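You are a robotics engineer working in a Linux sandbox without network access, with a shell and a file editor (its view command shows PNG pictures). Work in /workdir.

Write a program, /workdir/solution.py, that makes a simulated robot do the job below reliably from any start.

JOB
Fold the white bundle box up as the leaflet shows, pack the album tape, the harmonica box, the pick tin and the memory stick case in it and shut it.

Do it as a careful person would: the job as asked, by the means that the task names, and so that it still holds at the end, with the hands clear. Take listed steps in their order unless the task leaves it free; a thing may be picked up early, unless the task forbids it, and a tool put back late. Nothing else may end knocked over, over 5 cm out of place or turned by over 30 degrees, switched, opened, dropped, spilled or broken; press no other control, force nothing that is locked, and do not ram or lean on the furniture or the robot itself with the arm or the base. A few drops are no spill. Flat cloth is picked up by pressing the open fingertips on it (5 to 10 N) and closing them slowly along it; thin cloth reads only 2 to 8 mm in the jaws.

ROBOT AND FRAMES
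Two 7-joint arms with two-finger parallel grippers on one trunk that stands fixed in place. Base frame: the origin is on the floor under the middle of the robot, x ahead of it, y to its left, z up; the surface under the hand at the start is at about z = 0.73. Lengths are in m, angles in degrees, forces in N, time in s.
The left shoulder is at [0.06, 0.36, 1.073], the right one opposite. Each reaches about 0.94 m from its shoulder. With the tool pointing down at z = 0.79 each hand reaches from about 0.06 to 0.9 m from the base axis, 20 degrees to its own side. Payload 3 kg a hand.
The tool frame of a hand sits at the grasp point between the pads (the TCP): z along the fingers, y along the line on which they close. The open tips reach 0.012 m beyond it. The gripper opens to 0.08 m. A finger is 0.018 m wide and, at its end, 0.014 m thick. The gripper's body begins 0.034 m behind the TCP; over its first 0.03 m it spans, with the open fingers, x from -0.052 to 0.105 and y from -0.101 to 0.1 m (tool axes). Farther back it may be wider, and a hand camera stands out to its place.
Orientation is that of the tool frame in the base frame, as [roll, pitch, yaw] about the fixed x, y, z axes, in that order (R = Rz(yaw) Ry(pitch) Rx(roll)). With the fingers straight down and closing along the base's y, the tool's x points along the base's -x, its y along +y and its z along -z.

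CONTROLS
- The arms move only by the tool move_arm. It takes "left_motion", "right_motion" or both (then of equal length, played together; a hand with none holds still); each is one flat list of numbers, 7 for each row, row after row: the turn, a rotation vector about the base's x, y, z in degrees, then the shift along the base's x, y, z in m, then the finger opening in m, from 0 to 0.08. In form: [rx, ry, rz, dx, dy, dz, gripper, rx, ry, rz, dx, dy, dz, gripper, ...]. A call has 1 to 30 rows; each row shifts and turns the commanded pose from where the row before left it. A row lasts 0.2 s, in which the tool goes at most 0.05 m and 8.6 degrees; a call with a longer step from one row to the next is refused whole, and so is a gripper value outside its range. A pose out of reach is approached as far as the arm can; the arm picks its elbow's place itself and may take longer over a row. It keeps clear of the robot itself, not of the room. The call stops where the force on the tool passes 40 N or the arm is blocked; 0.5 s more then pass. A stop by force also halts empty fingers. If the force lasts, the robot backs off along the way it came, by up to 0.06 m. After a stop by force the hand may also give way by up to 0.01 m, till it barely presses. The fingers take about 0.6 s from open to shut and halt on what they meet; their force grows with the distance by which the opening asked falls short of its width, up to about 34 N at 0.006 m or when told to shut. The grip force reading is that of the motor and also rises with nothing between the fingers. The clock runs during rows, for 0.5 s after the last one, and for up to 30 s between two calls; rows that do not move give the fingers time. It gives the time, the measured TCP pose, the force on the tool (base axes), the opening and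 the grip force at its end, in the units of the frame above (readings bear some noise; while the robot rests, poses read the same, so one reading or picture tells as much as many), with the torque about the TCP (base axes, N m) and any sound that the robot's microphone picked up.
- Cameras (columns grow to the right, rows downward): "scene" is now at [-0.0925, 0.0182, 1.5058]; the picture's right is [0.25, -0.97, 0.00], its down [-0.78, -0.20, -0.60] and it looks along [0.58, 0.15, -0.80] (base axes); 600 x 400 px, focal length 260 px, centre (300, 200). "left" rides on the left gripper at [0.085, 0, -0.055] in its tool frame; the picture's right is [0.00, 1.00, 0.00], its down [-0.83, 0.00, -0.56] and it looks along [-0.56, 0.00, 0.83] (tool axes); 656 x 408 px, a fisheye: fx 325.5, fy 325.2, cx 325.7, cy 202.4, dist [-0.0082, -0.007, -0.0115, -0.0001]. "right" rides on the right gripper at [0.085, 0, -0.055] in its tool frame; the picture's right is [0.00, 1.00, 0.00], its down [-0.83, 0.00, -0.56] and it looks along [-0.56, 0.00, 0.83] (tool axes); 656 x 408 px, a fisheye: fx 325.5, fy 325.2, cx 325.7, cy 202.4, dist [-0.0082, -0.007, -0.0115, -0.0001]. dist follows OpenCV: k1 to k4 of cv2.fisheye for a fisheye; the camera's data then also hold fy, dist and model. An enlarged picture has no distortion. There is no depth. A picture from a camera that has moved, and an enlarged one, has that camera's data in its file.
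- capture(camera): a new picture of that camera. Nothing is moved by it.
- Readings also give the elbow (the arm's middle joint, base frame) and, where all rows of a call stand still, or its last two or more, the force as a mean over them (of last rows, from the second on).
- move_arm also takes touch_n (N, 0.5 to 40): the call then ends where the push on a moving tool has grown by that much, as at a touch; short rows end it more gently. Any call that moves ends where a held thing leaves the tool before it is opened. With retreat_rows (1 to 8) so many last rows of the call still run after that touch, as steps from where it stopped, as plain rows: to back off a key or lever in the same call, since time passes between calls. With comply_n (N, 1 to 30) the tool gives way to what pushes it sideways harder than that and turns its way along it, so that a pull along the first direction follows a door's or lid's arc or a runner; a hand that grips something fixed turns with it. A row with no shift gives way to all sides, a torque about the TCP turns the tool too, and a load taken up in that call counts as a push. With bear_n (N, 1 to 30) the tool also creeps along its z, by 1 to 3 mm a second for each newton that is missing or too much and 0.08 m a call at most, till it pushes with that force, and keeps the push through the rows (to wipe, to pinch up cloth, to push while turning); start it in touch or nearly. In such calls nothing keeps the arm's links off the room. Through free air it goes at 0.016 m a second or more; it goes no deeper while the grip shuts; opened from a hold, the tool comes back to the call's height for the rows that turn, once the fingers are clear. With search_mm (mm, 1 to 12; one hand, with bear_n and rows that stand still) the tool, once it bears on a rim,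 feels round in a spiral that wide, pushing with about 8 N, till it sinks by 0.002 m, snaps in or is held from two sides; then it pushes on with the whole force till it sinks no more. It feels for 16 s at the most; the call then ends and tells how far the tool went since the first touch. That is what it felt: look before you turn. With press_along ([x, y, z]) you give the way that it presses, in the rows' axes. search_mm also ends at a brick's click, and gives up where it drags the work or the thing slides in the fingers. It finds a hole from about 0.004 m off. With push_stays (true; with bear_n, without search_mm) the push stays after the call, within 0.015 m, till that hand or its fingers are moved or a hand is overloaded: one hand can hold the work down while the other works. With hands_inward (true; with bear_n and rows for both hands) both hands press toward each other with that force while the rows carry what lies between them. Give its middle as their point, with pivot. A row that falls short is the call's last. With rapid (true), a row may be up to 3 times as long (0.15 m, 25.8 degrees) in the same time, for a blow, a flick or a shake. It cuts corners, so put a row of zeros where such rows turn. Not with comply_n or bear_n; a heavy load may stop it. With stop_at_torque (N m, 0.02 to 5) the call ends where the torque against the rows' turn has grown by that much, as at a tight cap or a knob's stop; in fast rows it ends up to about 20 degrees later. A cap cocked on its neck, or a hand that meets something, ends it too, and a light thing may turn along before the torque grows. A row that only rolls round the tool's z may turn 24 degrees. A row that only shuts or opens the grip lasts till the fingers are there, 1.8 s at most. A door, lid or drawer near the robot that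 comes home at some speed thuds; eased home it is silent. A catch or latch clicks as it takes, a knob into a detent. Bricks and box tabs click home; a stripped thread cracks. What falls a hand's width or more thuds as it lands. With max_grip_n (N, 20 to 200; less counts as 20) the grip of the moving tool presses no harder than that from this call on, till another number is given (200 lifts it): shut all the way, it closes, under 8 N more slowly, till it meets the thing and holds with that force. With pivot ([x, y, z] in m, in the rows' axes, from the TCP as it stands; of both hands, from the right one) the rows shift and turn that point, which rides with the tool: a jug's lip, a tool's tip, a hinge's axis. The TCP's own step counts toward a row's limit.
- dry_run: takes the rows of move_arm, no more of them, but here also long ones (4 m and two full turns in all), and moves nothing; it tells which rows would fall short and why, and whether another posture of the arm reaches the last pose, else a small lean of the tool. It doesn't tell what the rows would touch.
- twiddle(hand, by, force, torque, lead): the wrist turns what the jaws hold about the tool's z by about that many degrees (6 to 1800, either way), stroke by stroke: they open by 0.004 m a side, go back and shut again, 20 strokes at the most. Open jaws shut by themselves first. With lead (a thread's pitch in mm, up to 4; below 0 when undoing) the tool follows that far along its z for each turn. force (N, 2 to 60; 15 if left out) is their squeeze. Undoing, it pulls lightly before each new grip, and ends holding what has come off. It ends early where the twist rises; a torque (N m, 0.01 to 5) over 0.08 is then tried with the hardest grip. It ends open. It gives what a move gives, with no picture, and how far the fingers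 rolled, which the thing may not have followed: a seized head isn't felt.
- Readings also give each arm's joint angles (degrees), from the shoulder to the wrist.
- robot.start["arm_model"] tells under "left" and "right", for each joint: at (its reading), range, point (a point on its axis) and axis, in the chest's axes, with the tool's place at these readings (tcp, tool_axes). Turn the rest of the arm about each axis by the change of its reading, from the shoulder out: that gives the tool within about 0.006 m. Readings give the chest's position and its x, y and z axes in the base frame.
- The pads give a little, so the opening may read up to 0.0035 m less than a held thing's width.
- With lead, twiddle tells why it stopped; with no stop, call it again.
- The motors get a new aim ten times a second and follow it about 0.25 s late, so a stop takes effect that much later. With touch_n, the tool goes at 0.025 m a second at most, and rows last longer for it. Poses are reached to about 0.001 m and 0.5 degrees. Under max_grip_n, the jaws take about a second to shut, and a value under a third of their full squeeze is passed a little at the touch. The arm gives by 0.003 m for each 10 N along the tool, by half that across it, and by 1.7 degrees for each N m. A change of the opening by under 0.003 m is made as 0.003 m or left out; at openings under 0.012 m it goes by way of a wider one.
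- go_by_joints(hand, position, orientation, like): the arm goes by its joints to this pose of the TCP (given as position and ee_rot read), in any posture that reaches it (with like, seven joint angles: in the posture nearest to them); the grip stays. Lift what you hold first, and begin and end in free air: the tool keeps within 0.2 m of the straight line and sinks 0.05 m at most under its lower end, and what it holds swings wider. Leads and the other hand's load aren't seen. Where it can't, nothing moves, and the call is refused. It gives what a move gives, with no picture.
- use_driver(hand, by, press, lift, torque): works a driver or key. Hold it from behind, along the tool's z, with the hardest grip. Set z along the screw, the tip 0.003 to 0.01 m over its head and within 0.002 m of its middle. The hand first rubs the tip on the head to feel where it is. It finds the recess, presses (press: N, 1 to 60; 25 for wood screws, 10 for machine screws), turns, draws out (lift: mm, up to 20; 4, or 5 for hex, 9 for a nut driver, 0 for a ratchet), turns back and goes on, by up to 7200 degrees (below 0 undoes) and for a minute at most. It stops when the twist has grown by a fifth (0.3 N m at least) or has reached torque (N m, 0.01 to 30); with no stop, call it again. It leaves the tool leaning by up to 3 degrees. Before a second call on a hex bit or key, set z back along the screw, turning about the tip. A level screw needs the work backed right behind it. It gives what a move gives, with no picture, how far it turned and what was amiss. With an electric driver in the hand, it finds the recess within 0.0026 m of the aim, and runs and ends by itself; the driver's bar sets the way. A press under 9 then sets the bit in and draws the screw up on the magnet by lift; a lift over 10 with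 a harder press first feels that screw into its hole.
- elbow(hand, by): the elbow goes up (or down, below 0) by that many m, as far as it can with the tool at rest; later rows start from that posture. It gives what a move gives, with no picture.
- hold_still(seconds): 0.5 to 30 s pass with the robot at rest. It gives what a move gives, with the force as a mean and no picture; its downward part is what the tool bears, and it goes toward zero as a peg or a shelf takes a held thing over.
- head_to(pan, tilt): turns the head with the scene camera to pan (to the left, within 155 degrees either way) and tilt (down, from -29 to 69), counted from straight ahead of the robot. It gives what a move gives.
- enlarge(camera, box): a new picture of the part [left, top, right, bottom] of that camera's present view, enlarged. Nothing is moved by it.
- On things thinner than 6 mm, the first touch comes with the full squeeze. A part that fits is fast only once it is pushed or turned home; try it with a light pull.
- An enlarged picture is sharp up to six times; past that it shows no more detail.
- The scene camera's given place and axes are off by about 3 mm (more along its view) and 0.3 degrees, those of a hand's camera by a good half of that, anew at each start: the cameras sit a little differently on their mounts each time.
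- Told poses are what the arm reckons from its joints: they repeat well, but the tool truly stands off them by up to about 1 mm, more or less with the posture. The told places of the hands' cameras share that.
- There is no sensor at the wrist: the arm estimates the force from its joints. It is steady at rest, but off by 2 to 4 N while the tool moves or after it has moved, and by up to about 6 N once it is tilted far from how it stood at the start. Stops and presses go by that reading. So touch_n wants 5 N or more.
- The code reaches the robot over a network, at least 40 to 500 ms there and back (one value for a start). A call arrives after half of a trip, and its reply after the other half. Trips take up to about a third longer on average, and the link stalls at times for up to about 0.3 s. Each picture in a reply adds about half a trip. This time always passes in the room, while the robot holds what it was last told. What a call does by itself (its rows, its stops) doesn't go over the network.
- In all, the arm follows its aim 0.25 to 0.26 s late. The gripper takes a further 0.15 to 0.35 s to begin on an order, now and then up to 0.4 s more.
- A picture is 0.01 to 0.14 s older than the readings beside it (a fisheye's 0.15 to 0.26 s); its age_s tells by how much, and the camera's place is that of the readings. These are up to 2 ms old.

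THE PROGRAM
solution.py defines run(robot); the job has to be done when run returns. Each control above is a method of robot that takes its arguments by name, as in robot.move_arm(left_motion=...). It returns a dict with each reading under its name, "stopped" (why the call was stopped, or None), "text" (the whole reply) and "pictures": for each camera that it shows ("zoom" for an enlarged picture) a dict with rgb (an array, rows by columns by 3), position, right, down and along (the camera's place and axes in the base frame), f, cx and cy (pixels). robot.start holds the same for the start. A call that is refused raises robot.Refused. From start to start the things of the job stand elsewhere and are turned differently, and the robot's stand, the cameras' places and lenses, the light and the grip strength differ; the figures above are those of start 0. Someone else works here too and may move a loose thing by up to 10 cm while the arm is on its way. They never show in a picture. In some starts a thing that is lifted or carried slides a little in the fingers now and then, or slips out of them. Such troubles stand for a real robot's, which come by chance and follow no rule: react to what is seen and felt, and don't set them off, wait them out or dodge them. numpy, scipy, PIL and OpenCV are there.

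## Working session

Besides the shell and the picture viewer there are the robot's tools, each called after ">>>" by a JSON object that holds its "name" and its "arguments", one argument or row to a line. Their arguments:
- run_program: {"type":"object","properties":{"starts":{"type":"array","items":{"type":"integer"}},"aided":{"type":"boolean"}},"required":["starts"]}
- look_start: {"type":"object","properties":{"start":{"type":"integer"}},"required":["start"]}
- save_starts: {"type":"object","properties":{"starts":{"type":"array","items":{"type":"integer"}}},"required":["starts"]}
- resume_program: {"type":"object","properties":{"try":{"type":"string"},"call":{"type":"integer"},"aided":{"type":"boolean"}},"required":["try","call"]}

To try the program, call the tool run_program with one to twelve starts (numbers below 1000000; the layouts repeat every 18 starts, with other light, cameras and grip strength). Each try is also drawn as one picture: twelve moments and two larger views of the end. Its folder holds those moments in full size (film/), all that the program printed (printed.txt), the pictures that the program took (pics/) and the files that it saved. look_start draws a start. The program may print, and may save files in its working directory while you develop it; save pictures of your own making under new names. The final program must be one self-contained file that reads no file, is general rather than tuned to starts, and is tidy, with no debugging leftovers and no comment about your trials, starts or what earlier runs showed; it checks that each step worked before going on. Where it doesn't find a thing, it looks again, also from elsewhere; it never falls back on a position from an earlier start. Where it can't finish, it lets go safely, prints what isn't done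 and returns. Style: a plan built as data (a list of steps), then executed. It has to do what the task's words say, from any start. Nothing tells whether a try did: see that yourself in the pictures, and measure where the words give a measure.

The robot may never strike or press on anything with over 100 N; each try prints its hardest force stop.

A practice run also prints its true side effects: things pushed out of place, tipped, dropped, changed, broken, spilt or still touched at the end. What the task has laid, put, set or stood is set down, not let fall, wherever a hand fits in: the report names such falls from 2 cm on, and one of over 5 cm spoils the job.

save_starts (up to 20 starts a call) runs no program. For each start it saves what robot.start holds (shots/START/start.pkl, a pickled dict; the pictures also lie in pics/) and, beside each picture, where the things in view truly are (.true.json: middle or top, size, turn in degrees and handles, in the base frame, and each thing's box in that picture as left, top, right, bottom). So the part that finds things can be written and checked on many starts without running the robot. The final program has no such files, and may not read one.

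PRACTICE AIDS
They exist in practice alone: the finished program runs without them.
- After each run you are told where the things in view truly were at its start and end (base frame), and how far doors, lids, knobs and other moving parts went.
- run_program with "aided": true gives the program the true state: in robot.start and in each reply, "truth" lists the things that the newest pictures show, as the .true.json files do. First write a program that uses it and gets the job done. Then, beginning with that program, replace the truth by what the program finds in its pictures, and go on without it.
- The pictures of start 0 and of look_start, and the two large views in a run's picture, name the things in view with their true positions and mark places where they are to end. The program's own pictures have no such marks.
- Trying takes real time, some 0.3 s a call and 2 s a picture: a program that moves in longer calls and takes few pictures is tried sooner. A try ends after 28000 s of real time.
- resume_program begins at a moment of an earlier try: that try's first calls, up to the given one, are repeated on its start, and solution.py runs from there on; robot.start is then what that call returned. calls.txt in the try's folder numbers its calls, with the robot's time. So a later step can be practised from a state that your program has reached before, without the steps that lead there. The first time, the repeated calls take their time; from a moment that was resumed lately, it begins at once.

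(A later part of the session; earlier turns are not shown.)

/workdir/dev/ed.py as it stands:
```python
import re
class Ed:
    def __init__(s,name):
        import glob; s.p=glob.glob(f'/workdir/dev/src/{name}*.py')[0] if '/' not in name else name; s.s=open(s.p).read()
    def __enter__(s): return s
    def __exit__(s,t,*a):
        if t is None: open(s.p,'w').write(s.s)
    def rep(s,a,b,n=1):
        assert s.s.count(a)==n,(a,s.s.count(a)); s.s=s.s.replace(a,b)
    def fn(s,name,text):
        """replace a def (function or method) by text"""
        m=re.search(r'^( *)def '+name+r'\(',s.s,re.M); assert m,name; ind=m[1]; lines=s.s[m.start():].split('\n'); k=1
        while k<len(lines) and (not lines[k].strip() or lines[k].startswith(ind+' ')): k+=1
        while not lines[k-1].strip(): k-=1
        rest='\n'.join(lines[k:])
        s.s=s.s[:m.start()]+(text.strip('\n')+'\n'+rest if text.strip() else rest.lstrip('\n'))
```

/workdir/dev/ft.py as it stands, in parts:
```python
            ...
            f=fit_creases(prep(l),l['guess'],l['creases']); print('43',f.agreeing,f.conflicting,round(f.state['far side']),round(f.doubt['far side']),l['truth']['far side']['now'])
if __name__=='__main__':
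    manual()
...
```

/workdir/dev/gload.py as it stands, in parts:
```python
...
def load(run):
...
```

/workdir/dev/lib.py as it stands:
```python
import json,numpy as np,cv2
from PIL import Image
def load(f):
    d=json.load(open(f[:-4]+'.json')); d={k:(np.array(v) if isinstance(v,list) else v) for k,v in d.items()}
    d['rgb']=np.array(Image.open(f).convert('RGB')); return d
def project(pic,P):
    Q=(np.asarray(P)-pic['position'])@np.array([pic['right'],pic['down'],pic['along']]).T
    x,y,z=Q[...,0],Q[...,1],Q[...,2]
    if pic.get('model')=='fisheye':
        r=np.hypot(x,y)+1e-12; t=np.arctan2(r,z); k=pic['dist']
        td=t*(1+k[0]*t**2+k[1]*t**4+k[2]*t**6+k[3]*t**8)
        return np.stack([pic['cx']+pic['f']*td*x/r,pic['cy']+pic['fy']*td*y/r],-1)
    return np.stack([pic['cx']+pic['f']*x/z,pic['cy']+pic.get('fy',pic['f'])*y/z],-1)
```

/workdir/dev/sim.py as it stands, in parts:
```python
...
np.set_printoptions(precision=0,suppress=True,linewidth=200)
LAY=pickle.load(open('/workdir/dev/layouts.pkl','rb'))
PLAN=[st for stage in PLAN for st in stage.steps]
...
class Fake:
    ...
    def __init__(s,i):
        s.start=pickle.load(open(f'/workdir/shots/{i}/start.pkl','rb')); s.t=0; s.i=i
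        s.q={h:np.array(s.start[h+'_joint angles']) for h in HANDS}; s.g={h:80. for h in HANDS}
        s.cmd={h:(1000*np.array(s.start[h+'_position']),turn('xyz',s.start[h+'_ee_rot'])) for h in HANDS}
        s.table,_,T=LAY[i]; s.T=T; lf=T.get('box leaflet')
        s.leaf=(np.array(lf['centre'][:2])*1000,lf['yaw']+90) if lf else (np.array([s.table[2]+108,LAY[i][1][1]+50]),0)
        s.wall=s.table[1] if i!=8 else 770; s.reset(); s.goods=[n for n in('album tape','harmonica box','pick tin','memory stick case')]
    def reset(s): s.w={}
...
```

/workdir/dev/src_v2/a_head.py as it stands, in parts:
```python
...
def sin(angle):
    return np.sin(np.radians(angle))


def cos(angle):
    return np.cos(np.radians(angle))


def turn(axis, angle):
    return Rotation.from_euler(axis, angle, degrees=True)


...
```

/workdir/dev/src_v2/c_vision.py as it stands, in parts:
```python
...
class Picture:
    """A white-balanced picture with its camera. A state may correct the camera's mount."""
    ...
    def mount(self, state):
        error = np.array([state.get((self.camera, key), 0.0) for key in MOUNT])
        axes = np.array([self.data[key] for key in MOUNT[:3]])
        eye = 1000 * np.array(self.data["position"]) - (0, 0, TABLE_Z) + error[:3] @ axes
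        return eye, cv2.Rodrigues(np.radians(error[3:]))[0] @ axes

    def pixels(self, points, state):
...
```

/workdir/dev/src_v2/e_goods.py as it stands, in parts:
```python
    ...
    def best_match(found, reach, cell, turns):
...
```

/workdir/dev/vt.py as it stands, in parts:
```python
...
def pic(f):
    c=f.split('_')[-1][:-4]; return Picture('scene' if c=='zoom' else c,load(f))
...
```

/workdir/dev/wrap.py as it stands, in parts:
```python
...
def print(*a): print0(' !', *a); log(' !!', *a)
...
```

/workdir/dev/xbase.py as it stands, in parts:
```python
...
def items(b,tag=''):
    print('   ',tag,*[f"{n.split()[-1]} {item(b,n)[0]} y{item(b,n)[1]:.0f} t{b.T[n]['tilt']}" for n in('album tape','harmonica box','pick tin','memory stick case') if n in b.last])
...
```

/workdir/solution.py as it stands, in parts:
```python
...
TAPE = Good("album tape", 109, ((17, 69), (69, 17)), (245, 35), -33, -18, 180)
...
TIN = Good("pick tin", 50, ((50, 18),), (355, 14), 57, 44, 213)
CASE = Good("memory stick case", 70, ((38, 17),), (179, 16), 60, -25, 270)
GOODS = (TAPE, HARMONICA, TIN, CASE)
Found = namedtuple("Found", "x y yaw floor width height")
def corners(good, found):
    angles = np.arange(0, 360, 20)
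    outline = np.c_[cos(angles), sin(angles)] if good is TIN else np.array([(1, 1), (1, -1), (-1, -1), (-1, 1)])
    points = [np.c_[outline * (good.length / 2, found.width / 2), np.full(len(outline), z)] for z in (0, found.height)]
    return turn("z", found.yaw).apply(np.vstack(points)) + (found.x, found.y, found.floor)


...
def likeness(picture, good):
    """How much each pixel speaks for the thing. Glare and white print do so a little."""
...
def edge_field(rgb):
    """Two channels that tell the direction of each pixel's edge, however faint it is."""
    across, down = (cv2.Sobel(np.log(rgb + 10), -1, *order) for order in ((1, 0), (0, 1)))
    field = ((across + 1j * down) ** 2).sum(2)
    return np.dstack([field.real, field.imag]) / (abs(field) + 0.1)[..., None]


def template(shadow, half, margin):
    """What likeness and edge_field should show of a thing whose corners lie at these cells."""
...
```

View /tmp/a.png

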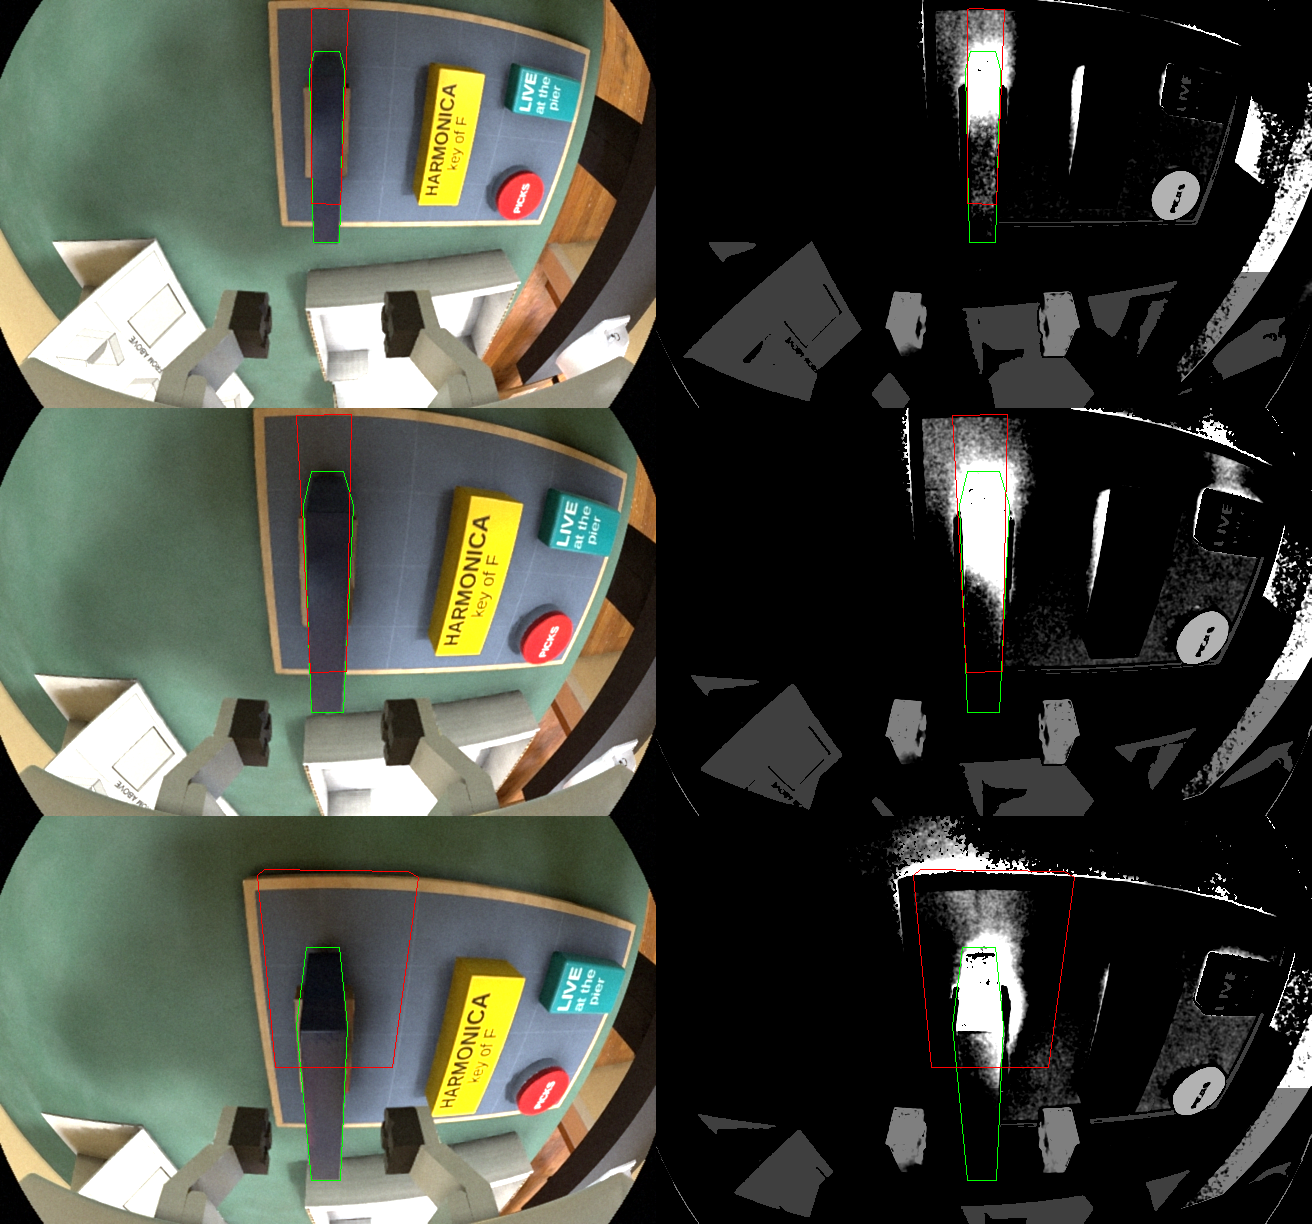

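```bash
cd /workdir/dev; export OMP_NUM_THREADS=1; cat > tapeset.py <<'E'
# hover pictures of each good on the board, with the layout's truth
import os
exec(open('/workdir/dev/vt.py').read().replace('[a-d]','[a-e]'))
LAY=pickle.load(open('/workdir/dev/layouts.pkl','rb'))
def tf(T,g):
    t=T[g.name]; return Found(1000*t['centre'][0],1000*t['centre'][1],t['yaw']+90*(g is CASE),9,*g.faces[0])
def collect():
    out=[]
    for D in sorted(glob.glob('/workdir/runs/1[012][0-9]_start*')):
        r,s=map(int,D.split('/')[-1].split('_start'))
        if r<109: continue
        fs=sorted(f for f in glob.glob(D+'/pics/*_right.json') if 'true' not in f)
        if len(fs)<25: continue
        J=[json.load(open(f)) for f in fs]; T=LAY[s%18][2]
        w=pic(fs[4][:-4]+'png').white
        for g in GOODS:
            t=tf(T,g); n=0
            for f,j in zip(fs[15:],J[15:]):
                r_,d_,a_=(np.array(j[k]) for k in('right','down','along'))
                x=-.83*d_-.56*a_; z=-.56*d_+.83*a_; tcp=1000*np.array(j['position'])-85*x+55*z
                if np.hypot(tcp[0]-t.x,tcp[1]-t.y)<(45 if g is TAPE else 25) and z[2]<-.99 and n<3:
                    out.append((f'{r}_{s}',f[:-4]+'png',g.name,tuple(t),w,tcp[2]-730)); n+=1
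    return out
if __name__=='__main__':
    S=collect(); pickle.dump(S,open('/tmp/set.pkl','wb')); import collections; print(collections.Counter(s[2] for s in S),len({s[0] for s in S}))
E
python3 tapeset.py
cat > /tmp/ev.py <<'E'
__name__='x'
exec(open('/workdir/dev/tapeset.py').read())
S=[s for s in pickle.load(open('/tmp/set.pkl','rb')) if s[2]=='album tape']
# score profile along the tape's axis: colour and edge parts separately
res=[]
for run,f,g,t,w,z in S:
    t=Found(*t); p=Picture('right',pic(f).data,w); ev=likeness(p,TAPE); eye=p.mount({})[0]
    layers=np.dstack([ev,p.rgb]).astype(np.float32); cell=1; half=100; reach=50
    steps=np.arange(-half-reach,half+reach+1); x,y=np.meshgrid(t.x+steps,t.y+steps); top=78
    plane=cv2.remap(layers,p.pixels(np.dstack([x,y,np.full_like(x,top)]),{}).astype(np.float32),None,cv2.INTER_LINEAR)
    plane=np.dstack([plane[...,0],edge_field(plane[...,1:])]).astype(np.float32)
    rays=corners(TAPE,t)-eye; shadow=(eye+rays*(top-eye[2])/rays[:,2:])[:,:2]-(t.x,t.y); tp=template(shadow+half,half,6)
    c=cv2.matchTemplate(plane[...,0].copy(),tp[...,0].copy(),cv2.TM_CCORR); e=cv2.matchTemplate(plane[...,1:].copy(),tp[...,1:].copy(),cv2.TM_CCORR)
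    line=f'{run:8} {f[-13:-10]} z{z:.0f}'
    for k in (1,.5,.25,0):
        sc=k*c+e; i,j=np.unravel_index(sc.argmax(),sc.shape); d=turn('z',-t.yaw).apply([j-50,i-50,0]); line+=f' | {d[0]:4.0f},{d[1]:3.0f} c{c[i,j]:.2f} e{e[i,j]:.2f}'
    print(line)
E
python3 /tmp/ev.py
```

```text
Counter({'album tape': 105, 'harmonica box': 95, 'pick tin': 95, 'memory stick case': 82}) 46
109_0    274 z180 |    1,  0 c0.31 e0.75 |    1,  0 c0.31 e0.75 |    1,  0 c0.31 e0.75 |    1,  0 c0.31 e0.75
109_0    276 z110 |   19, -1 c0.49 e0.71 |    2, -1 c0.38 e0.80 |    2, -1 c0.38 e0.80 |    1, -1 c0.37 e0.80
109_10   269 z179 |    1, -0 c0.49 e0.81 |    1, -0 c0.49 e0.81 |    1, -0 c0.49 e0.81 |    1, -0 c0.49 e0.81
109_10   271 z110 |    2, -1 c0.61 e0.80 |    2, -1 c0.61 e0.80 |    2, -1 c0.61 e0.80 |    2, -1 c0.61 e0.80
110_19   298 z180 |    3,  2 c0.30 e0.82 |    3,  2 c0.30 e0.82 |    3,  2 c0.30 e0.82 |    3,  2 c0.30 e0.82
110_19   300 z110 |    3,  3 c0.34 e0.83 |    3,  3 c0.34 e0.83 |    3,  3 c0.34 e0.83 |    3,  3 c0.34 e0.83
110_20   332 z180 |   -0,  1 c0.16 e0.71 |   -0,  1 c0.16 e0.71 |   -0,  1 c0.16 e0.71 |   -0,  1 c0.16 e0.71
110_20   336 z180 |    2,  1 c0.18 e0.71 |    2,  1 c0.18 e0.71 |    2,  1 c0.18 e0.71 |    2,  1 c0.18 e0.71
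110_20   340 z180 |    2,  1 c0.17 e0.67 |   -0,  2 c0.16 e0.68 |   -0,  2 c0.16 e0.68 |   15, 19 c-0.06 e0.72
110_23   301 z180 |   -2, -2 c0.72 e0.80 |   -2, -2 c0.72 e0.80 |   -2, -2 c0.72 e0.80 |   -2, -2 c0.72 e0.80
110_23   303 z109 |   -2, -2 c0.47 e0.75 |   -2, -2 c0.47 e0.75 |   -2, -2 c0.47 e0.75 |   -2, -2 c0.47 e0.75
110_25   269 z179 |    1,  0 c0.36 e0.72 |    1,  0 c0.36 e0.72 |    1,  0 c0.36 e0.72 |    1,  0 c0.36 e0.72
110_25   271 z109 |   17,  0 c0.48 e0.63 |    1,  0 c0.37 e0.74 |    1,  0 c0.37 e0.74 |    1,  0 c0.37 e0.74
110_30   312 z180 |    0,  0 c0.51 e0.74 |    0,  0 c0.51 e0.74 |    0,  0 c0.51 e0.74 |    0,  0 c0.51 e0.74
110_30   314 z110 |    4,  1 c0.41 e0.70 |    4,  1 c0.41 e0.70 |    4,  1 c0.41 e0.70 |    4,  1 c0.41 e0.70
115_21   274 z180 |    2,  1 c0.60 e0.85 |    2,  1 c0.60 e0.85 |    2,  1 c0.60 e0.85 |    2,  1 c0.60 e0.85
115_21   276 z110 |    2, -0 c0.41 e0.82 |    2, -0 c0.41 e0.82 |    2, -0 c0.41 e0.82 |    2, -0 c0.41 e0.82
115_24   274 z180 |    2, -1 c0.34 e0.73 |   -1, -1 c0.31 e0.75 |   -1, -1 c0.31 e0.75 |   -1, -1 c0.31 e0.75
115_24   276 z109 |   17, -1 c0.49 e0.63 |    3, -1 c0.39 e0.69 |    3, -1 c0.39 e0.69 |    3, -1 c0.39 e0.69
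115_27   283 z180 |    3,  0 c0.18 e0.71 |    2,  0 c0.18 e0.72 |    2,  0 c0.18 e0.72 |    2,  0 c0.18 e0.72
115_27   285 z130 |   20,  1 c0.32 e0.61 |    2,  1 c0.18 e0.73 |    2,  1 c0.18 e0.73 |    2,  1 c0.18 e0.73
115_27   289 z110 |   18,  1 c0.42 e0.69 |   18,  1 c0.42 e0.69 |    4,  0 c0.31 e0.74 |    4,  0 c0.31 e0.74
115_29   292 z180 |    4,  1 c0.27 e0.70 |    3,  2 c0.24 e0.73 |    3,  2 c0.24 e0.73 |   16, 18 c-0.07 e0.75
115_29   294 z131 |    3,  2 c0.26 e0.71 |    3,  2 c0.26 e0.71 |    3,  2 c0.26 e0.71 |    3,  2 c0.26 e0.71
115_29   298 z111 |    4,  1 c0.46 e0.80 |    4,  1 c0.46 e0.80 |    1,  1 c0.44 e0.81 |    1,  1 c0.44 e0.81
115_31   272 z181 |   -0,  1 c0.17 e0.82 |   -1,  1 c0.16 e0.82 |   -1,  1 c0.16 e0.82 |   -1,  1 c0.16 e0.82
115_31   274 z130 |   20,  1 c0.37 e0.64 |   -1,  1 c0.22 e0.78 |   -1,  1 c0.22 e0.78 |   -1,  1 c0.22 e0.78
115_31   278 z111 |   -1,  1 c0.36 e0.84 |   -1,  1 c0.36 e0.84 |   -1,  1 c0.36 e0.84 |   -1,  1 c0.36 e0.84
115_32   284 z179 |   -0, -1 c0.21 e0.76 |   -0, -1 c0.21 e0.76 |   -0, -1 c0.21 e0.76 |   -0, -1 c0.21 e0.76
115_32   286 z130 |    1, -1 c0.28 e0.71 |    1, -1 c0.28 e0.71 |    1, -1 c0.28 e0.71 |    1, -1 c0.28 e0.71
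115_32   290 z111 |   17, -1 c0.46 e0.67 |    2, -1 c0.34 e0.76 |    2, -1 c0.34 e0.76 |    2, -1 c0.34 e0.76
115_37   284 z179 |    1,  1 c0.33 e0.75 |    1,  1 c0.33 e0.75 |    1,  1 c0.33 e0.75 |   -1,  1 c0.32 e0.75
115_37   286 z109 |   20,  1 c0.50 e0.64 |    4,  1 c0.39 e0.73 |   -0,  1 c0.36 e0.74 |   -1,  1 c0.36 e0.74
115_40   276 z179 |   -0, -2 c0.68 e0.85 |   -0, -2 c0.68 e0.85 |   -0, -2 c0.68 e0.85 |   -0, -2 c0.68 e0.85
115_40   278 z109 |   -0, -2 c0.58 e0.83 |   -0, -2 c0.58 e0.83 |   -0, -2 c0.58 e0.83 |   -0, -2 c0.58 e0.83
115_43   330 z180 |   -1, -0 c0.24 e0.74 |   -1, -0 c0.24 e0.74 |   -1, -0 c0.24 e0.74 |   -1, -0 c0.24 e0.74
115_43   332 z130 |    3,  0 c0.25 e0.70 |   -2, -0 c0.21 e0.73 |   -2, -0 c0.21 e0.73 |   -2, -0 c0.21 e0.73
115_43   336 z110 |   -1, -0 c0.38 e0.73 |   -1, -0 c0.38 e0.73 |   -1, -0 c0.38 e0.73 |   -1, -0 c0.38 e0.73
116_26   266 z179 |    0,  1 c0.58 e0.80 |    0,  1 c0.58 e0.80 |    0,  1 c0.58 e0.80 |    0,  1 c0.58 e0.80
116_26   268 z110 |    0,  1 c0.41 e0.84 |    0,  1 c0.41 e0.84 |    0,  1 c0.41 e0.84 |    0,  1 c0.41 e0.84
116_28   276 z179 |    3,  0 c0.60 e0.81 |    3,  0 c0.60 e0.81 |    3,  0 c0.60 e0.81 |    0,  0 c0.57 e0.81
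116_28   278 z109 |    2,  0 c0.66 e0.82 |    2,  0 c0.66 e0.82 |    2,  0 c0.66 e0.82 |    2,  0 c0.66 e0.82
116_33   273 z180 |    1, -1 c0.70 e0.85 |    1, -1 c0.70 e0.85 |    1, -1 c0.70 e0.85 |    1, -1 c0.70 e0.85
116_33   275 z110 |    1, -1 c0.62 e0.88 |    1, -1 c0.62 e0.88 |    1, -1 c0.62 e0.88 |    1, -1 c0.62 e0.88
116_34   292 z179 |    3, -0 c0.38 e0.69 |    3, -0 c0.38 e0.69 |    3, -0 c0.38 e0.69 |    3, -0 c0.38 e0.69
116_34   294 z109 |   19, -1 c0.43 e0.62 |    1, -1 c0.30 e0.70 |    1, -1 c0.30 e0.70 |    1, -1 c0.30 e0.70
116_35   283 z179 |    0,  2 c0.52 e0.75 |    0,  2 c0.52 e0.75 |    0,  2 c0.52 e0.75 |    0,  2 c0.52 e0.75
116_35   285 z109 |    4,  2 c0.53 e0.75 |    4,  2 c0.53 e0.75 |    4,  2 c0.53 e0.75 |    4,  2 c0.53 e0.75
116_36   276 z181 |    3, -2 c0.33 e0.70 |    3, -2 c0.33 e0.70 |    3, -2 c0.33 e0.70 |    3, -2 c0.33 e0.70
116_36   278 z130 |    5, -1 c0.22 e0.71 |    5, -1 c0.22 e0.71 |    5, -1 c0.22 e0.71 |    5, -1 c0.22 e0.71
116_36   282 z111 |    3, -1 c0.34 e0.76 |    3, -1 c0.34 e0.76 |    3, -1 c0.34 e0.76 |    3, -1 c0.34 e0.76
116_38   272 z180 |   -1, -0 c0.21 e0.71 |   -1, -0 c0.21 e0.71 |   -1, -0 c0.21 e0.71 |   17, 16 c-0.06 e0.73
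116_38   274 z130 |   -1, -0 c0.28 e0.74 |   -1, -0 c0.28 e0.74 |   -1, -0 c0.28 e0.74 |   -1, -0 c0.28 e0.74
116_38   278 z110 |   -1, -0 c0.43 e0.83 |   -1, -0 c0.43 e0.83 |   -1, -0 c0.43 e0.83 |   -1, -0 c0.43 e0.83
116_41   264 z178 |   -2, -0 c0.73 e0.81 |   -2, -0 c0.73 e0.81 |   -2, -0 c0.73 e0.81 |   -2, -0 c0.73 e0.81
116_41   266 z109 |   -1, -1 c0.41 e0.75 |   -1, -1 c0.41 e0.75 |   -1, -1 c0.41 e0.75 |   -1, -1 c0.41 e0.75
116_48   314 z180 |    2, -2 c0.42 e0.66 |    2, -2 c0.42 e0.66 |    2, -2 c0.42 e0.66 |   17, 14 c0.24 e0.70
116_48   316 z110 |   16, -2 c0.42 e0.59 |    1, -2 c0.34 e0.64 |    1, -2 c0.34 e0.64 |    1, -2 c0.34 e0.64
116_48   330 z180 |    1,-23 c0.40 e0.51 |    1,-23 c0.40 e0.51 |   23, 11 c0.02 e0.61 |   -1,-39 c-0.07 e0.62
119_109  277 z180 |    2,  0 c0.36 e0.75 |    1,  0 c0.36 e0.76 |    1,  0 c0.36 e0.76 |    1,  0 c0.36 e0.76
119_109  279 z110 |   19, -0 c0.46 e0.67 |    1,  0 c0.32 e0.76 |    1,  0 c0.32 e0.76 |    1,  0 c0.32 e0.76
119_110  342 z180 |    0, -2 c0.18 e0.74 |    0, -2 c0.18 e0.74 |    0, -2 c0.18 e0.74 |   -1, -2 c0.18 e0.74
119_110  344 z131 |   -1, -2 c0.24 e0.75 |   -1, -2 c0.24 e0.75 |   -1, -2 c0.24 e0.75 |   -1, -2 c0.24 e0.75
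119_110  348 z110 |   14, -2 c0.52 e0.68 |   -2, -1 c0.41 e0.77 |   -2, -1 c0.41 e0.77 |   -2, -1 c0.41 e0.77
119_111  281 z179 |   -1,  1 c0.63 e0.86 |   -1,  1 c0.63 e0.86 |   -1,  1 c0.63 e0.86 |   -1,  1 c0.63 e0.86
119_111  283 z109 |   -1,  0 c0.34 e0.82 |   -1,  0 c0.34 e0.82 |   -1,  0 c0.34 e0.82 |   -1,  0 c0.34 e0.82
119_112  314 z177 |   -1,  1 c0.64 e0.85 |   -1,  1 c0.64 e0.85 |   -1,  1 c0.64 e0.85 |   -1,  1 c0.64 e0.85
119_112  316 z107 |    1,  2 c0.67 e0.75 |    1,  2 c0.67 e0.75 |    1,  2 c0.67 e0.75 |    1,  2 c0.67 e0.75
119_113  277 z179 |    3, -2 c0.71 e0.78 |    3, -2 c0.71 e0.78 |    3, -2 c0.71 e0.78 |    3, -2 c0.71 e0.78
119_113  279 z110 |    2, -2 c0.45 e0.78 |    2, -2 c0.45 e0.78 |    2, -2 c0.45 e0.78 |    2, -2 c0.45 e0.78
119_114  279 z180 |    2, -1 c0.46 e0.78 |    2, -1 c0.46 e0.78 |    2, -1 c0.46 e0.78 |    2, -1 c0.46 e0.78
119_114  281 z110 |    1, -1 c0.31 e0.78 |    1, -1 c0.31 e0.78 |    1, -1 c0.31 e0.78 |    1, -1 c0.31 e0.78
119_116  280 z179 |    1,  1 c0.56 e0.82 |    1,  1 c0.56 e0.82 |    1,  1 c0.56 e0.82 |    1,  1 c0.56 e0.82
119_116  282 z109 |    2,  1 c0.43 e0.74 |    2,  1 c0.43 e0.74 |    2,  1 c0.43 e0.74 |    2,  1 c0.43 e0.74
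119_118  279 z180 |    0,  1 c0.64 e0.77 |    0,  1 c0.64 e0.77 |    0,  1 c0.64 e0.77 |    0,  1 c0.64 e0.77
119_118  281 z110 |    3,  1 c0.67 e0.69 |    3,  1 c0.67 e0.69 |    2,  2 c0.65 e0.69 |   -2,  2 c0.63 e0.69
119_120  282 z109 |    0,  0 c0.37 e0.83 |    0,  0 c0.37 e0.83 |    0,  0 c0.37 e0.83 |    0,  0 c0.37 e0.83
125_216  301 z182 |   -2, -0 c0.24 e0.73 |   -2, -0 c0.24 e0.73 |   -2, -0 c0.24 e0.73 |   -2, -0 c0.24 e0.73
125_216  303 z131 |   19,  0 c0.37 e0.62 |   -3,  1 c0.22 e0.74 |   -3,  1 c0.22 e0.74 |   -3,  1 c0.22 e0.74
125_216  305 z111 |   -1,  1 c0.14 e0.74 |   -1,  1 c0.14 e0.74 |   -1,  1 c0.14 e0.74 |   -1,  1 c0.14 e0.74
125_217  286 z180 |   -0,  2 c0.30 e0.71 |   -0,  2 c0.30 e0.71 |   -0,  2 c0.30 e0.71 |   -0,  2 c0.30 e0.71
125_217  288 z130 |    1,  2 c0.21 e0.72 |    1,  2 c0.21 e0.72 |    1,  2 c0.21 e0.72 |    1,  2 c0.21 e0.72
125_217  292 z110 |   -0,  2 c0.34 e0.77 |   -0,  2 c0.34 e0.77 |   -0,  2 c0.34 e0.77 |   -0,  2 c0.34 e0.77
125_218  286 z181 |    2, -2 c0.21 e0.70 |    0, -1 c0.18 e0.73 |    0, -1 c0.18 e0.73 |   15, 15 c-0.05 e0.75
125_218  288 z131 |    1, -1 c0.26 e0.76 |    1, -1 c0.26 e0.76 |    1, -1 c0.26 e0.76 |    1, -1 c0.26 e0.76
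125_218  292 z110 |    1, -1 c0.39 e0.82 |    1, -1 c0.39 e0.82 |    1, -1 c0.39 e0.82 |    1, -1 c0.39 e0.82
125_219  299 z180 |    2, -0 c0.41 e0.83 |    2, -0 c0.41 e0.83 |    1, -0 c0.40 e0.83 |    1, -0 c0.40 e0.83
125_219  301 z110 |   19, -1 c0.45 e0.70 |   -0, -1 c0.32 e0.83 |   -0, -1 c0.32 e0.83 |   -0, -1 c0.32 e0.83
125_220  292 z179 |   -2, -1 c0.71 e0.85 |   -2, -1 c0.71 e0.85 |   -2, -1 c0.71 e0.85 |   -2, -1 c0.71 e0.85
125_220  294 z109 |    0,  0 c0.60 e0.78 |    0,  0 c0.60 e0.78 |    0,  0 c0.60 e0.78 |    0,  0 c0.60 e0.78
125_221  290 z180 |   -1, -2 c0.66 e0.81 |   -1, -2 c0.66 e0.81 |   -1, -2 c0.66 e0.81 |   -1, -2 c0.66 e0.81
125_221  292 z110 |   -1, -2 c0.69 e0.85 |   -1, -2 c0.69 e0.85 |   -1, -2 c0.69 e0.85 |   -1, -2 c0.69 e0.85
125_222  289 z179 |    2, -1 c0.40 e0.75 |    2, -1 c0.40 e0.75 |    2, -1 c0.40 e0.75 |    2, -1 c0.40 e0.75
125_222  291 z109 |   19, -1 c0.47 e0.65 |    2, -1 c0.34 e0.75 |    2, -1 c0.34 e0.75 |    2, -1 c0.34 e0.75
125_223  372 z179 |    1, -1 c0.28 e0.74 |    1, -1 c0.28 e0.74 |    1, -1 c0.28 e0.74 |    1, -1 c0.28 e0.74
125_223  374 z129 |   -1, -0 c0.34 e0.78 |   -1, -0 c0.34 e0.78 |   -1, -0 c0.34 e0.78 |   -1, -0 c0.34 e0.78
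125_223  376 z110 |    2, -1 c0.49 e0.75 |    1, -1 c0.48 e0.75 |    1, -1 c0.48 e0.75 |    1, -1 c0.48 e0.75
125_224  286 z180 |   -1, -1 c0.50 e0.71 |   -1, -1 c0.50 e0.71 |   -1, -1 c0.50 e0.71 |   21, 16 c0.20 e0.77
125_224  288 z109 |    4, -0 c0.38 e0.64 |    4, -0 c0.38 e0.64 |    4, -0 c0.38 e0.64 |    4, -0 c0.38 e0.64
125_225  286 z181 |   22, -1 c0.38 e0.61 |    1, -1 c0.24 e0.73 |    1, -1 c0.24 e0.73 |   20, 15 c0.01 e0.76
125_225  288 z130 |    2, -1 c0.28 e0.76 |    2, -1 c0.28 e0.76 |    2, -1 c0.28 e0.76 |    1, -1 c0.27 e0.76
125_225  292 z111 |    1, -1 c0.37 e0.76 |    1, -1 c0.37 e0.76 |    1, -1 c0.37 e0.76 |    1, -1 c0.37 e0.76
125_226  307 z181 |    2,  1 c0.61 e0.74 |    2,  1 c0.61 e0.74 |    2,  1 c0.61 e0.74 |    2,  1 c0.61 e0.74
125_226  309 z111 |    0,  1 c0.60 e0.72 |   -1,  1 c0.59 e0.72 |   -1,  1 c0.59 e0.72 |   -1,  1 c0.59 e0.72
125_227  290 z111 |   -1,  1 c0.46 e0.82 |   -1,  1 c0.46 e0.82 |   -1,  1 c0.46 e0.82 |   -1,  1 c0.46 e0.82
```

```bash
cd /workdir/dev; export OMP_NUM_THREADS=1; python3 - <<'E'
from ed import Ed
with Ed('e_') as e:
    e.rep('''    """Slides the thing's silhouette over the picture, within span of the guess, which is favoured by stay.

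    Gives the best score and place.
    """''','''    """Slides the thing's silhouette over the picture, within span of the guess, which is favoured by stay.

    Gives the best score and place. The glossy tape is hard to tell from its shadow, so its edges settle its place.
    """''')
    e.rep("def best_match(found, reach, cell, turns):","def best_match(found, reach, cell, turns, colour=1.0):")
    e.rep("np.dstack([plane[..., 0], edge_field","np.dstack([colour * plane[..., 0], edge_field")
    e.rep('''            scores += stay * (np.hypot(x - guess.x, y - guess.y) < 3)[half:-half, half:-half]
''','')
    e.rep('''        found = guess._replace(width=width, height=height)
        for search in ((span, 3, np.arange(-90, 90, 6)), (30, 2, np.arange(-12, 13, 2)), (20, 1, np.arange(-4, 5))):
            score, found = best_match(found, *search)
        fits.append((score - 0.08 * rank, found))
''','''        resting = guess._replace(width=width, height=height)
        for found in (resting, best_match(resting, span, 3, np.arange(-90, 90, 6))[1]):
            for search in ((40, 2, np.arange(-12, 13, 2)), (20, 1, np.arange(-4, 5))):
                found = best_match(found, *search, 0.4 if good is TAPE else 1)[1]
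            score, found = best_match(found, 1, 1, np.zeros(1))
            fits.append((score - 0.08 * rank + stay * (np.hypot(found.x - guess.x, found.y - guess.y) < 6), found))
''')
    e.rep("reach = np.arange(good.length / 2 - 28, 86)","reach = np.arange(0.1 * good.length, 86)")
E
cat > /tmp/ev2.py <<'E'
__name__='x'
exec(open('/workdir/dev/tapeset.py').read())
new=fit_good
ns=dict(globals()); exec(open('/workdir/dev/src_v2/e_goods.py').read(),ns)
S=pickle.load(open('/tmp/set.pkl','rb')); G={g.name:g for g in GOODS}; G0={g.name:g for g in ns['GOODS']}
rng=np.random.default_rng(0); R=[]
sel=sys.argv[1]
for run,f,g,t,w,z in S:
    if sel not in g: continue
    t=Found(*t); p=Picture('right',pic(f).data,w); T=LAY[int(run.split('_')[1])%18][2]
    gs=t._replace(x=t.x+rng.normal()*12,y=t.y+rng.normal()*12,yaw=t.yaw+rng.normal()*5); line=f'{run:8} {f[-13:-10]} z{z:.0f}'; row=[]
    for fn,GG in ((ns['fit_good'],G0),(new,G)):
        t0=time.process_time(); sc,fo=fn(p,{},GG[g],gs,130); d=turn('z',-t.yaw).apply([fo.x-t.x,fo.y-t.y,0])
        bad=np.hypot(*d[:2])>6 or fo.width!=t.width
        line+=f' | {sc:.2f} {d[0]:4.0f},{d[1]:3.0f} {(fo.yaw-t.yaw+90)%180-90:3.0f} {"flat" if fo.width!=t.width else ""}{"!" if bad else ""}'; row+=[sc,bad,time.process_time()-t0]
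    R.append(row)
    if row[4] or row[3]<.9: print(line)
R=np.array(R,float); print(sel,len(R),'old bad',R[:,1].sum(),'new bad',R[:,4].sum(),'times',R[:,2].mean(),R[:,5].mean(),'scores',np.percentile(R[:,3],[0,10,50,90]).round(2).tolist())
E
python3 /tmp/ev2.py tape
```

```text
109_0    276 z110 | 1.25   16, -1  -1 ! | 1.24   16, -1  -1 !
115_24   276 z109 | 1.21   30, -2  -1 ! | 1.13   31, -7   0 flat!
115_27   283 z180 | 0.92   33, -1  -1 ! | 0.99   32,  0  -0 !
115_27   285 z130 | 1.05   33,  1  -0 ! | 1.04   33,  1  -0 !
115_32   290 z111 | 1.18   32, -1  -0 ! | 1.08   14, -1  -0 !
116_34   294 z109 | 1.15   34, -0   1 ! | 1.06   35, -6  -0 flat!
116_36   278 z130 | 0.96   31, -2  -2 ! | 0.94   17, -2  -2 !
116_48   330 z180 | 0.90   -1,-39   1 ! | 0.89   -1,-39   1 !
119_109  279 z110 | 1.21   34,  1   1 ! | 1.21   34,  1   1 !
119_110  342 z180 | 0.96   30, -3  -0 ! | 0.96   30, -3  -0 !
125_216  303 z131 | 1.08   30,  0  -1 ! | 1.06   30, -1  -2 !
125_216  305 z111 | 0.93   29, -1  -3 ! | 0.91   10, -0  -2 !
125_217  288 z130 | 1.03   35,  2  -0 ! | 1.03   35,  2  -0 !
125_218  286 z181 | 0.79   13,  4 -11 ! | 0.90   12, -2  -1 !
125_225  286 z181 | 1.08   31, -1  -1 ! | 1.08   31, -1  -1 !
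125_225  292 z111 | 1.19   30, -1   1 ! | 1.13   12, -1  -1 !
tape 105 old bad 54.0 new bad 16.0 times 0.4880001900190464 0.738167913780953 scores [0.89, 0.97, 1.13, 1.47]
```

```bash
cd /workdir/dev; export OMP_NUM_THREADS=1; cat > /tmp/ev3.py <<'E'
__name__='x'
exec(open('/workdir/dev/tapeset.py').read())
S=[s for s in pickle.load(open('/tmp/set.pkl','rb')) if s[2]=='album tape']
out=[]
for run,f,g,t,w,z in S:
    t0=Found(*t); p=Picture('right',pic(f).data,w); ev=likeness(p,TAPE); eye=p.mount({})[0]
    layers=np.dstack([ev,p.rgb]).astype(np.float32); half=100; reach=3; row=[]
    for s in range(-40,41,4):
        t=t0._replace(x=t0.x+s*cos(t0.yaw),y=t0.y+s*sin(t0.yaw))
        steps=np.arange(-half-reach,half+reach+1); x,y=np.meshgrid(t.x+steps,t.y+steps); top=78
        plane=cv2.remap(layers,p.pixels(np.dstack([x,y,np.full_like(x,top)]),{}).astype(np.float32),None,cv2.INTER_LINEAR)
        plane=np.dstack([plane[...,0],edge_field(plane[...,1:])]).astype(np.float32)
        rays=corners(TAPE,t)-eye; shadow=(eye+rays*(top-eye[2])/rays[:,2:])[:,:2]-(t.x,t.y); tp=template(shadow+half,half,6)
        c=cv2.matchTemplate(plane[...,0].copy(),tp[...,0].copy(),cv2.TM_CCORR); e=cv2.matchTemplate(plane[...,1:].copy(),tp[...,1:].copy(),cv2.TM_CCORR)
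        i,j=np.unravel_index((e+.4*c).argmax(),c.shape); row.append((c[i,j],e[i,j]))
    out.append((run,f,z,np.array(row)))
pickle.dump(out,open('/tmp/prof.pkl','wb'))
for k in (1,.6,.4,.25,.1,0):
    d=np.array([4*(o[3]@[k,1]).argmax()-40 for o in out]); m=[ (o[3]@[k,1])[9:12].max()-np.r_[(o[3]@[k,1])[:7],(o[3]@[k,1])[14:]].max() for o in out]
    print(k,(abs(d)>8).sum(),np.percentile(m,[0,2,5,10,50]).round(3).tolist(),[(o[0],o[1][-13:-10],int(x)) for o,x in zip(out,d) if abs(x)>8][:8])
E
python3 /tmp/ev3.py
```

```text
1 37 [-0.166, -0.13, -0.11, -0.095, 0.048] [('109_0', '276', 36), ('110_19', '300', 32), ('110_25', '271', 32), ('115_21', '276', 32), ('115_24', '276', 32), ('115_27', '283', 32), ('115_27', '285', 32), ('115_27', '289', 36)]
0.6 22 [-0.116, -0.066, -0.032, -0.02, 0.072] [('109_0', '276', 20), ('110_25', '271', 32), ('115_24', '276', 32), ('115_27', '283', 32), ('115_27', '285', 32), ('115_27', '289', 36), ('115_31', '274', 32), ('115_32', '290', 32)]
0.4 5 [-0.112, -0.027, 0.001, 0.012, 0.088] [('115_37', '286', 32), ('116_34', '294', 36), ('116_48', '330', 32), ('119_109', '279', 32), ('125_217', '292', 16)]
0.25 2 [-0.109, 0.002, 0.016, 0.032, 0.096] [('115_37', '286', 32), ('116_48', '330', 32)]
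0.1 1 [-0.106, 0.023, 0.034, 0.048, 0.109] [('116_48', '330', 32)]
0 1 [-0.104, 0.031, 0.046, 0.054, 0.108] [('116_48', '330', 32)]
```

```bash
cd /workdir/dev; export OMP_NUM_THREADS=1; python3 - <<'E'
from ed import Ed
with Ed('e_') as e:
    e.rep('''        for found in (resting, best_match(resting, span, 3, np.arange(-90, 90, 6))[1]):
            for search in ((40, 2, np.arange(-12, 13, 2)), (20, 1, np.arange(-4, 5))):
                found = best_match(found, *search, 0.4 if good is TAPE else 1)[1]
            score, found = best_match(found, 1, 1, np.zeros(1))
            fits.append((score - 0.08 * rank + stay * (np.hypot(found.x - guess.x, found.y - guess.y) < 6), found))
    return max(fits)
''','''        for found in (resting, best_match(resting, span, 3, np.arange(-90, 90, 6))[1]):
            for search in ((30, 2, np.arange(-12, 13, 2)), (20, 1, np.arange(-4, 5))):
                score, found = best_match(found, *search)
            merit = score
            if good is TAPE:
                slid = [found._replace(x=found.x + way * cos(found.yaw), y=found.y + way * sin(found.yaw))
                        for way in range(-44, 45, 4)]
                found = max(best_match(place, 3, 1, [0], 0.1) for place in slid)[1]
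                merit, score = (best_match(found, 1, 1, [0], colour)[0] for colour in (0.5, 1))
            bonus = stay * (np.hypot(found.x - guess.x, found.y - guess.y) < 6) - 0.08 * rank
            fits.append((merit + bonus, score + bonus, found))
    return max(fits)[1:]
''')
    e.rep("for yaw in found.yaw + (turns if good is not TIN else np.zeros(1)):","for yaw in found.yaw + np.array([0] if good is TIN else turns):")
E
python3 /tmp/ev2.py tape
```

```text
110_20   340 z180 | 0.81   31,  1  -6 ! | 0.81   31,  1  -6 !
115_27   283 z180 | 0.92   33, -1  -1 ! | 0.89    1,  0  -0 
115_32   284 z179 | 0.97   31, -2  -2 ! | 0.97   31, -2  -2 !
116_36   278 z130 | 0.96   31, -2  -2 ! | 0.96   31, -2  -2 !
116_48   330 z180 | 0.90   -1,-39   1 ! | 0.89   -1,-39   1 !
119_114  281 z110 | 1.13   30, -1  -1 ! | 1.17   34, -1  -1 !
125_216  305 z111 | 0.93   29, -1  -3 ! | 0.88    1,  0  -3 
125_218  286 z181 | 0.79   13,  4 -11 ! | 0.79   13,  5 -11 !
tape 105 old bad 54.0 new bad 6.0 times 0.4709293072952384 1.7701588904761902 scores [0.79, 0.94, 1.13, 1.48]
```

```bash
cd /workdir/dev; export OMP_NUM_THREADS=1; python3 - <<'E'
from ed import Ed
with Ed('e_') as e:
    e.rep("score, found = best_match(found, *search)\n","score, found = best_match(found, *search, 0.4 if good is TAPE else 1)\n")
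    e.rep("for way in range(-44, 45, 4)]","for way in range(-42, 43, 6)]")
    e.rep("best_match(place, 3, 1, [0], 0.1)","best_match(place, 4, 1, [-1.5, 0, 1.5], 0.1)")
E
python3 /tmp/ev2.py tape
```

```text
110_20   340 z180 | 0.81   31,  1  -6 ! | 0.90    1,  2  -1 
115_27   283 z180 | 0.92   33, -1  -1 ! | 0.89    1,  0  -0 
116_34   294 z109 | 1.15   34, -0   1 ! | 1.03    6, -1  -1 !
116_48   330 z180 | 0.90   -1,-39   1 ! | 0.89   -1,-39   1 !
tape 105 old bad 54.0 new bad 2.0 times 0.4953759235809517 2.231168987057143 scores [0.89, 0.94, 1.14, 1.47]
```

```bash
cd /workdir/dev; export OMP_NUM_THREADS=1; sed -i 's/bad=np.hypot(\*d\[:2\])>6/bad=np.hypot(*d[:2])>7/' /tmp/ev2.py; for g in harm tin case; do python3 /tmp/ev2.py $g; done; grep -n "fits" wrap.py; python3 - <<'E'
import pickle
d=pickle.load(open('/workdir/runs/116_start26/dev.pkl','rb')); r=d['fits'][-1]; print({k:(v if k not in('data','state','truth') else type(v)) for k,v in r.items()})
E
```

```text
110_19   335 z144 | 1.81  -73, 16 -23 ! | 1.81  -73, 16 -23 !
115_32   331 z74 | 0.47  -86,-76 -89 ! | 0.47  -86,-76 -89 !
116_26   287 z74 | 1.64  -31, 43   3 ! | 1.64  -31, 43   3 !
116_33   313 z74 | 0.77 -182,150   4 flat! | 0.77 -182,150   4 flat!
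119_109  317 z74 | 0.44   64, 31  90 ! | 0.44   64, 31  90 !
119_111  317 z143 | 1.87  -63,  8 -20 ! | 1.87  -63,  8 -20 !
harm 95 old bad 6.0 new bad 6.0 times 0.5334351696842112 0.7416761848210528 scores [0.44, 1.75, 1.85, 1.91]
110_25   304 z73 | 1.58   12, 51   2 ! | 1.60   12, 53   2 !
110_30   388 z144 | 1.74    6, 20   1 ! | 1.74    6, 20   1 !
115_32   327 z74 | 1.37   34, 43  -2 ! | 1.37   34, 43  -2 !
116_33   311 z75 | 1.75   27, 81  -4 ! | 1.75   27, 81  -4 !
119_109  315 z74 | 1.07   42, 68  -7 ! | 1.07   42, 68  -7 !
119_110  384 z75 | 1.23   28, 65   2 ! | 1.23   28, 65   2 !
tin 95 old bad 6.0 new bad 6.0 times 0.04223478750526314 0.06303018440000004 scores [1.07, 1.49, 1.6, 1.74]
119_113  330 z74 | 1.42   52, 23  -4 ! | 1.42   52, 23  -4 !
case 82 old bad 1.0 new bad 1.0 times 0.24161499553658555 0.33796665358536576 scores [1.3, 1.45, 1.62, 1.72]
127:        open('log.txt', 'w').write(LOGF.getvalue()); pickle.dump(dict(states=STATES, looks=LOOKS, joints=spy.joints, fits=FITS), open('dev.pkl', 'wb'))
{'call': 297, 'camera': 'right', 'data': <class 'dict'>, 'white': array([218.49199, 194.3578 , 178.47527], dtype=float32), 'state': <class 'dict'>, 'good': 'harmonica box', 'guess': (np.float64(597.0), np.float64(-123.0), np.int64(9), 9.0, 34, 24), 'span': 130, 'others': [('album tape', (np.float64(486.20000000000005), np.float64(165.4), np.float64(184.6692164771936), 3.0, 69, 17))], 'faces': None, 'stay': 0.3, 'truth': <class 'dict'>}
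```

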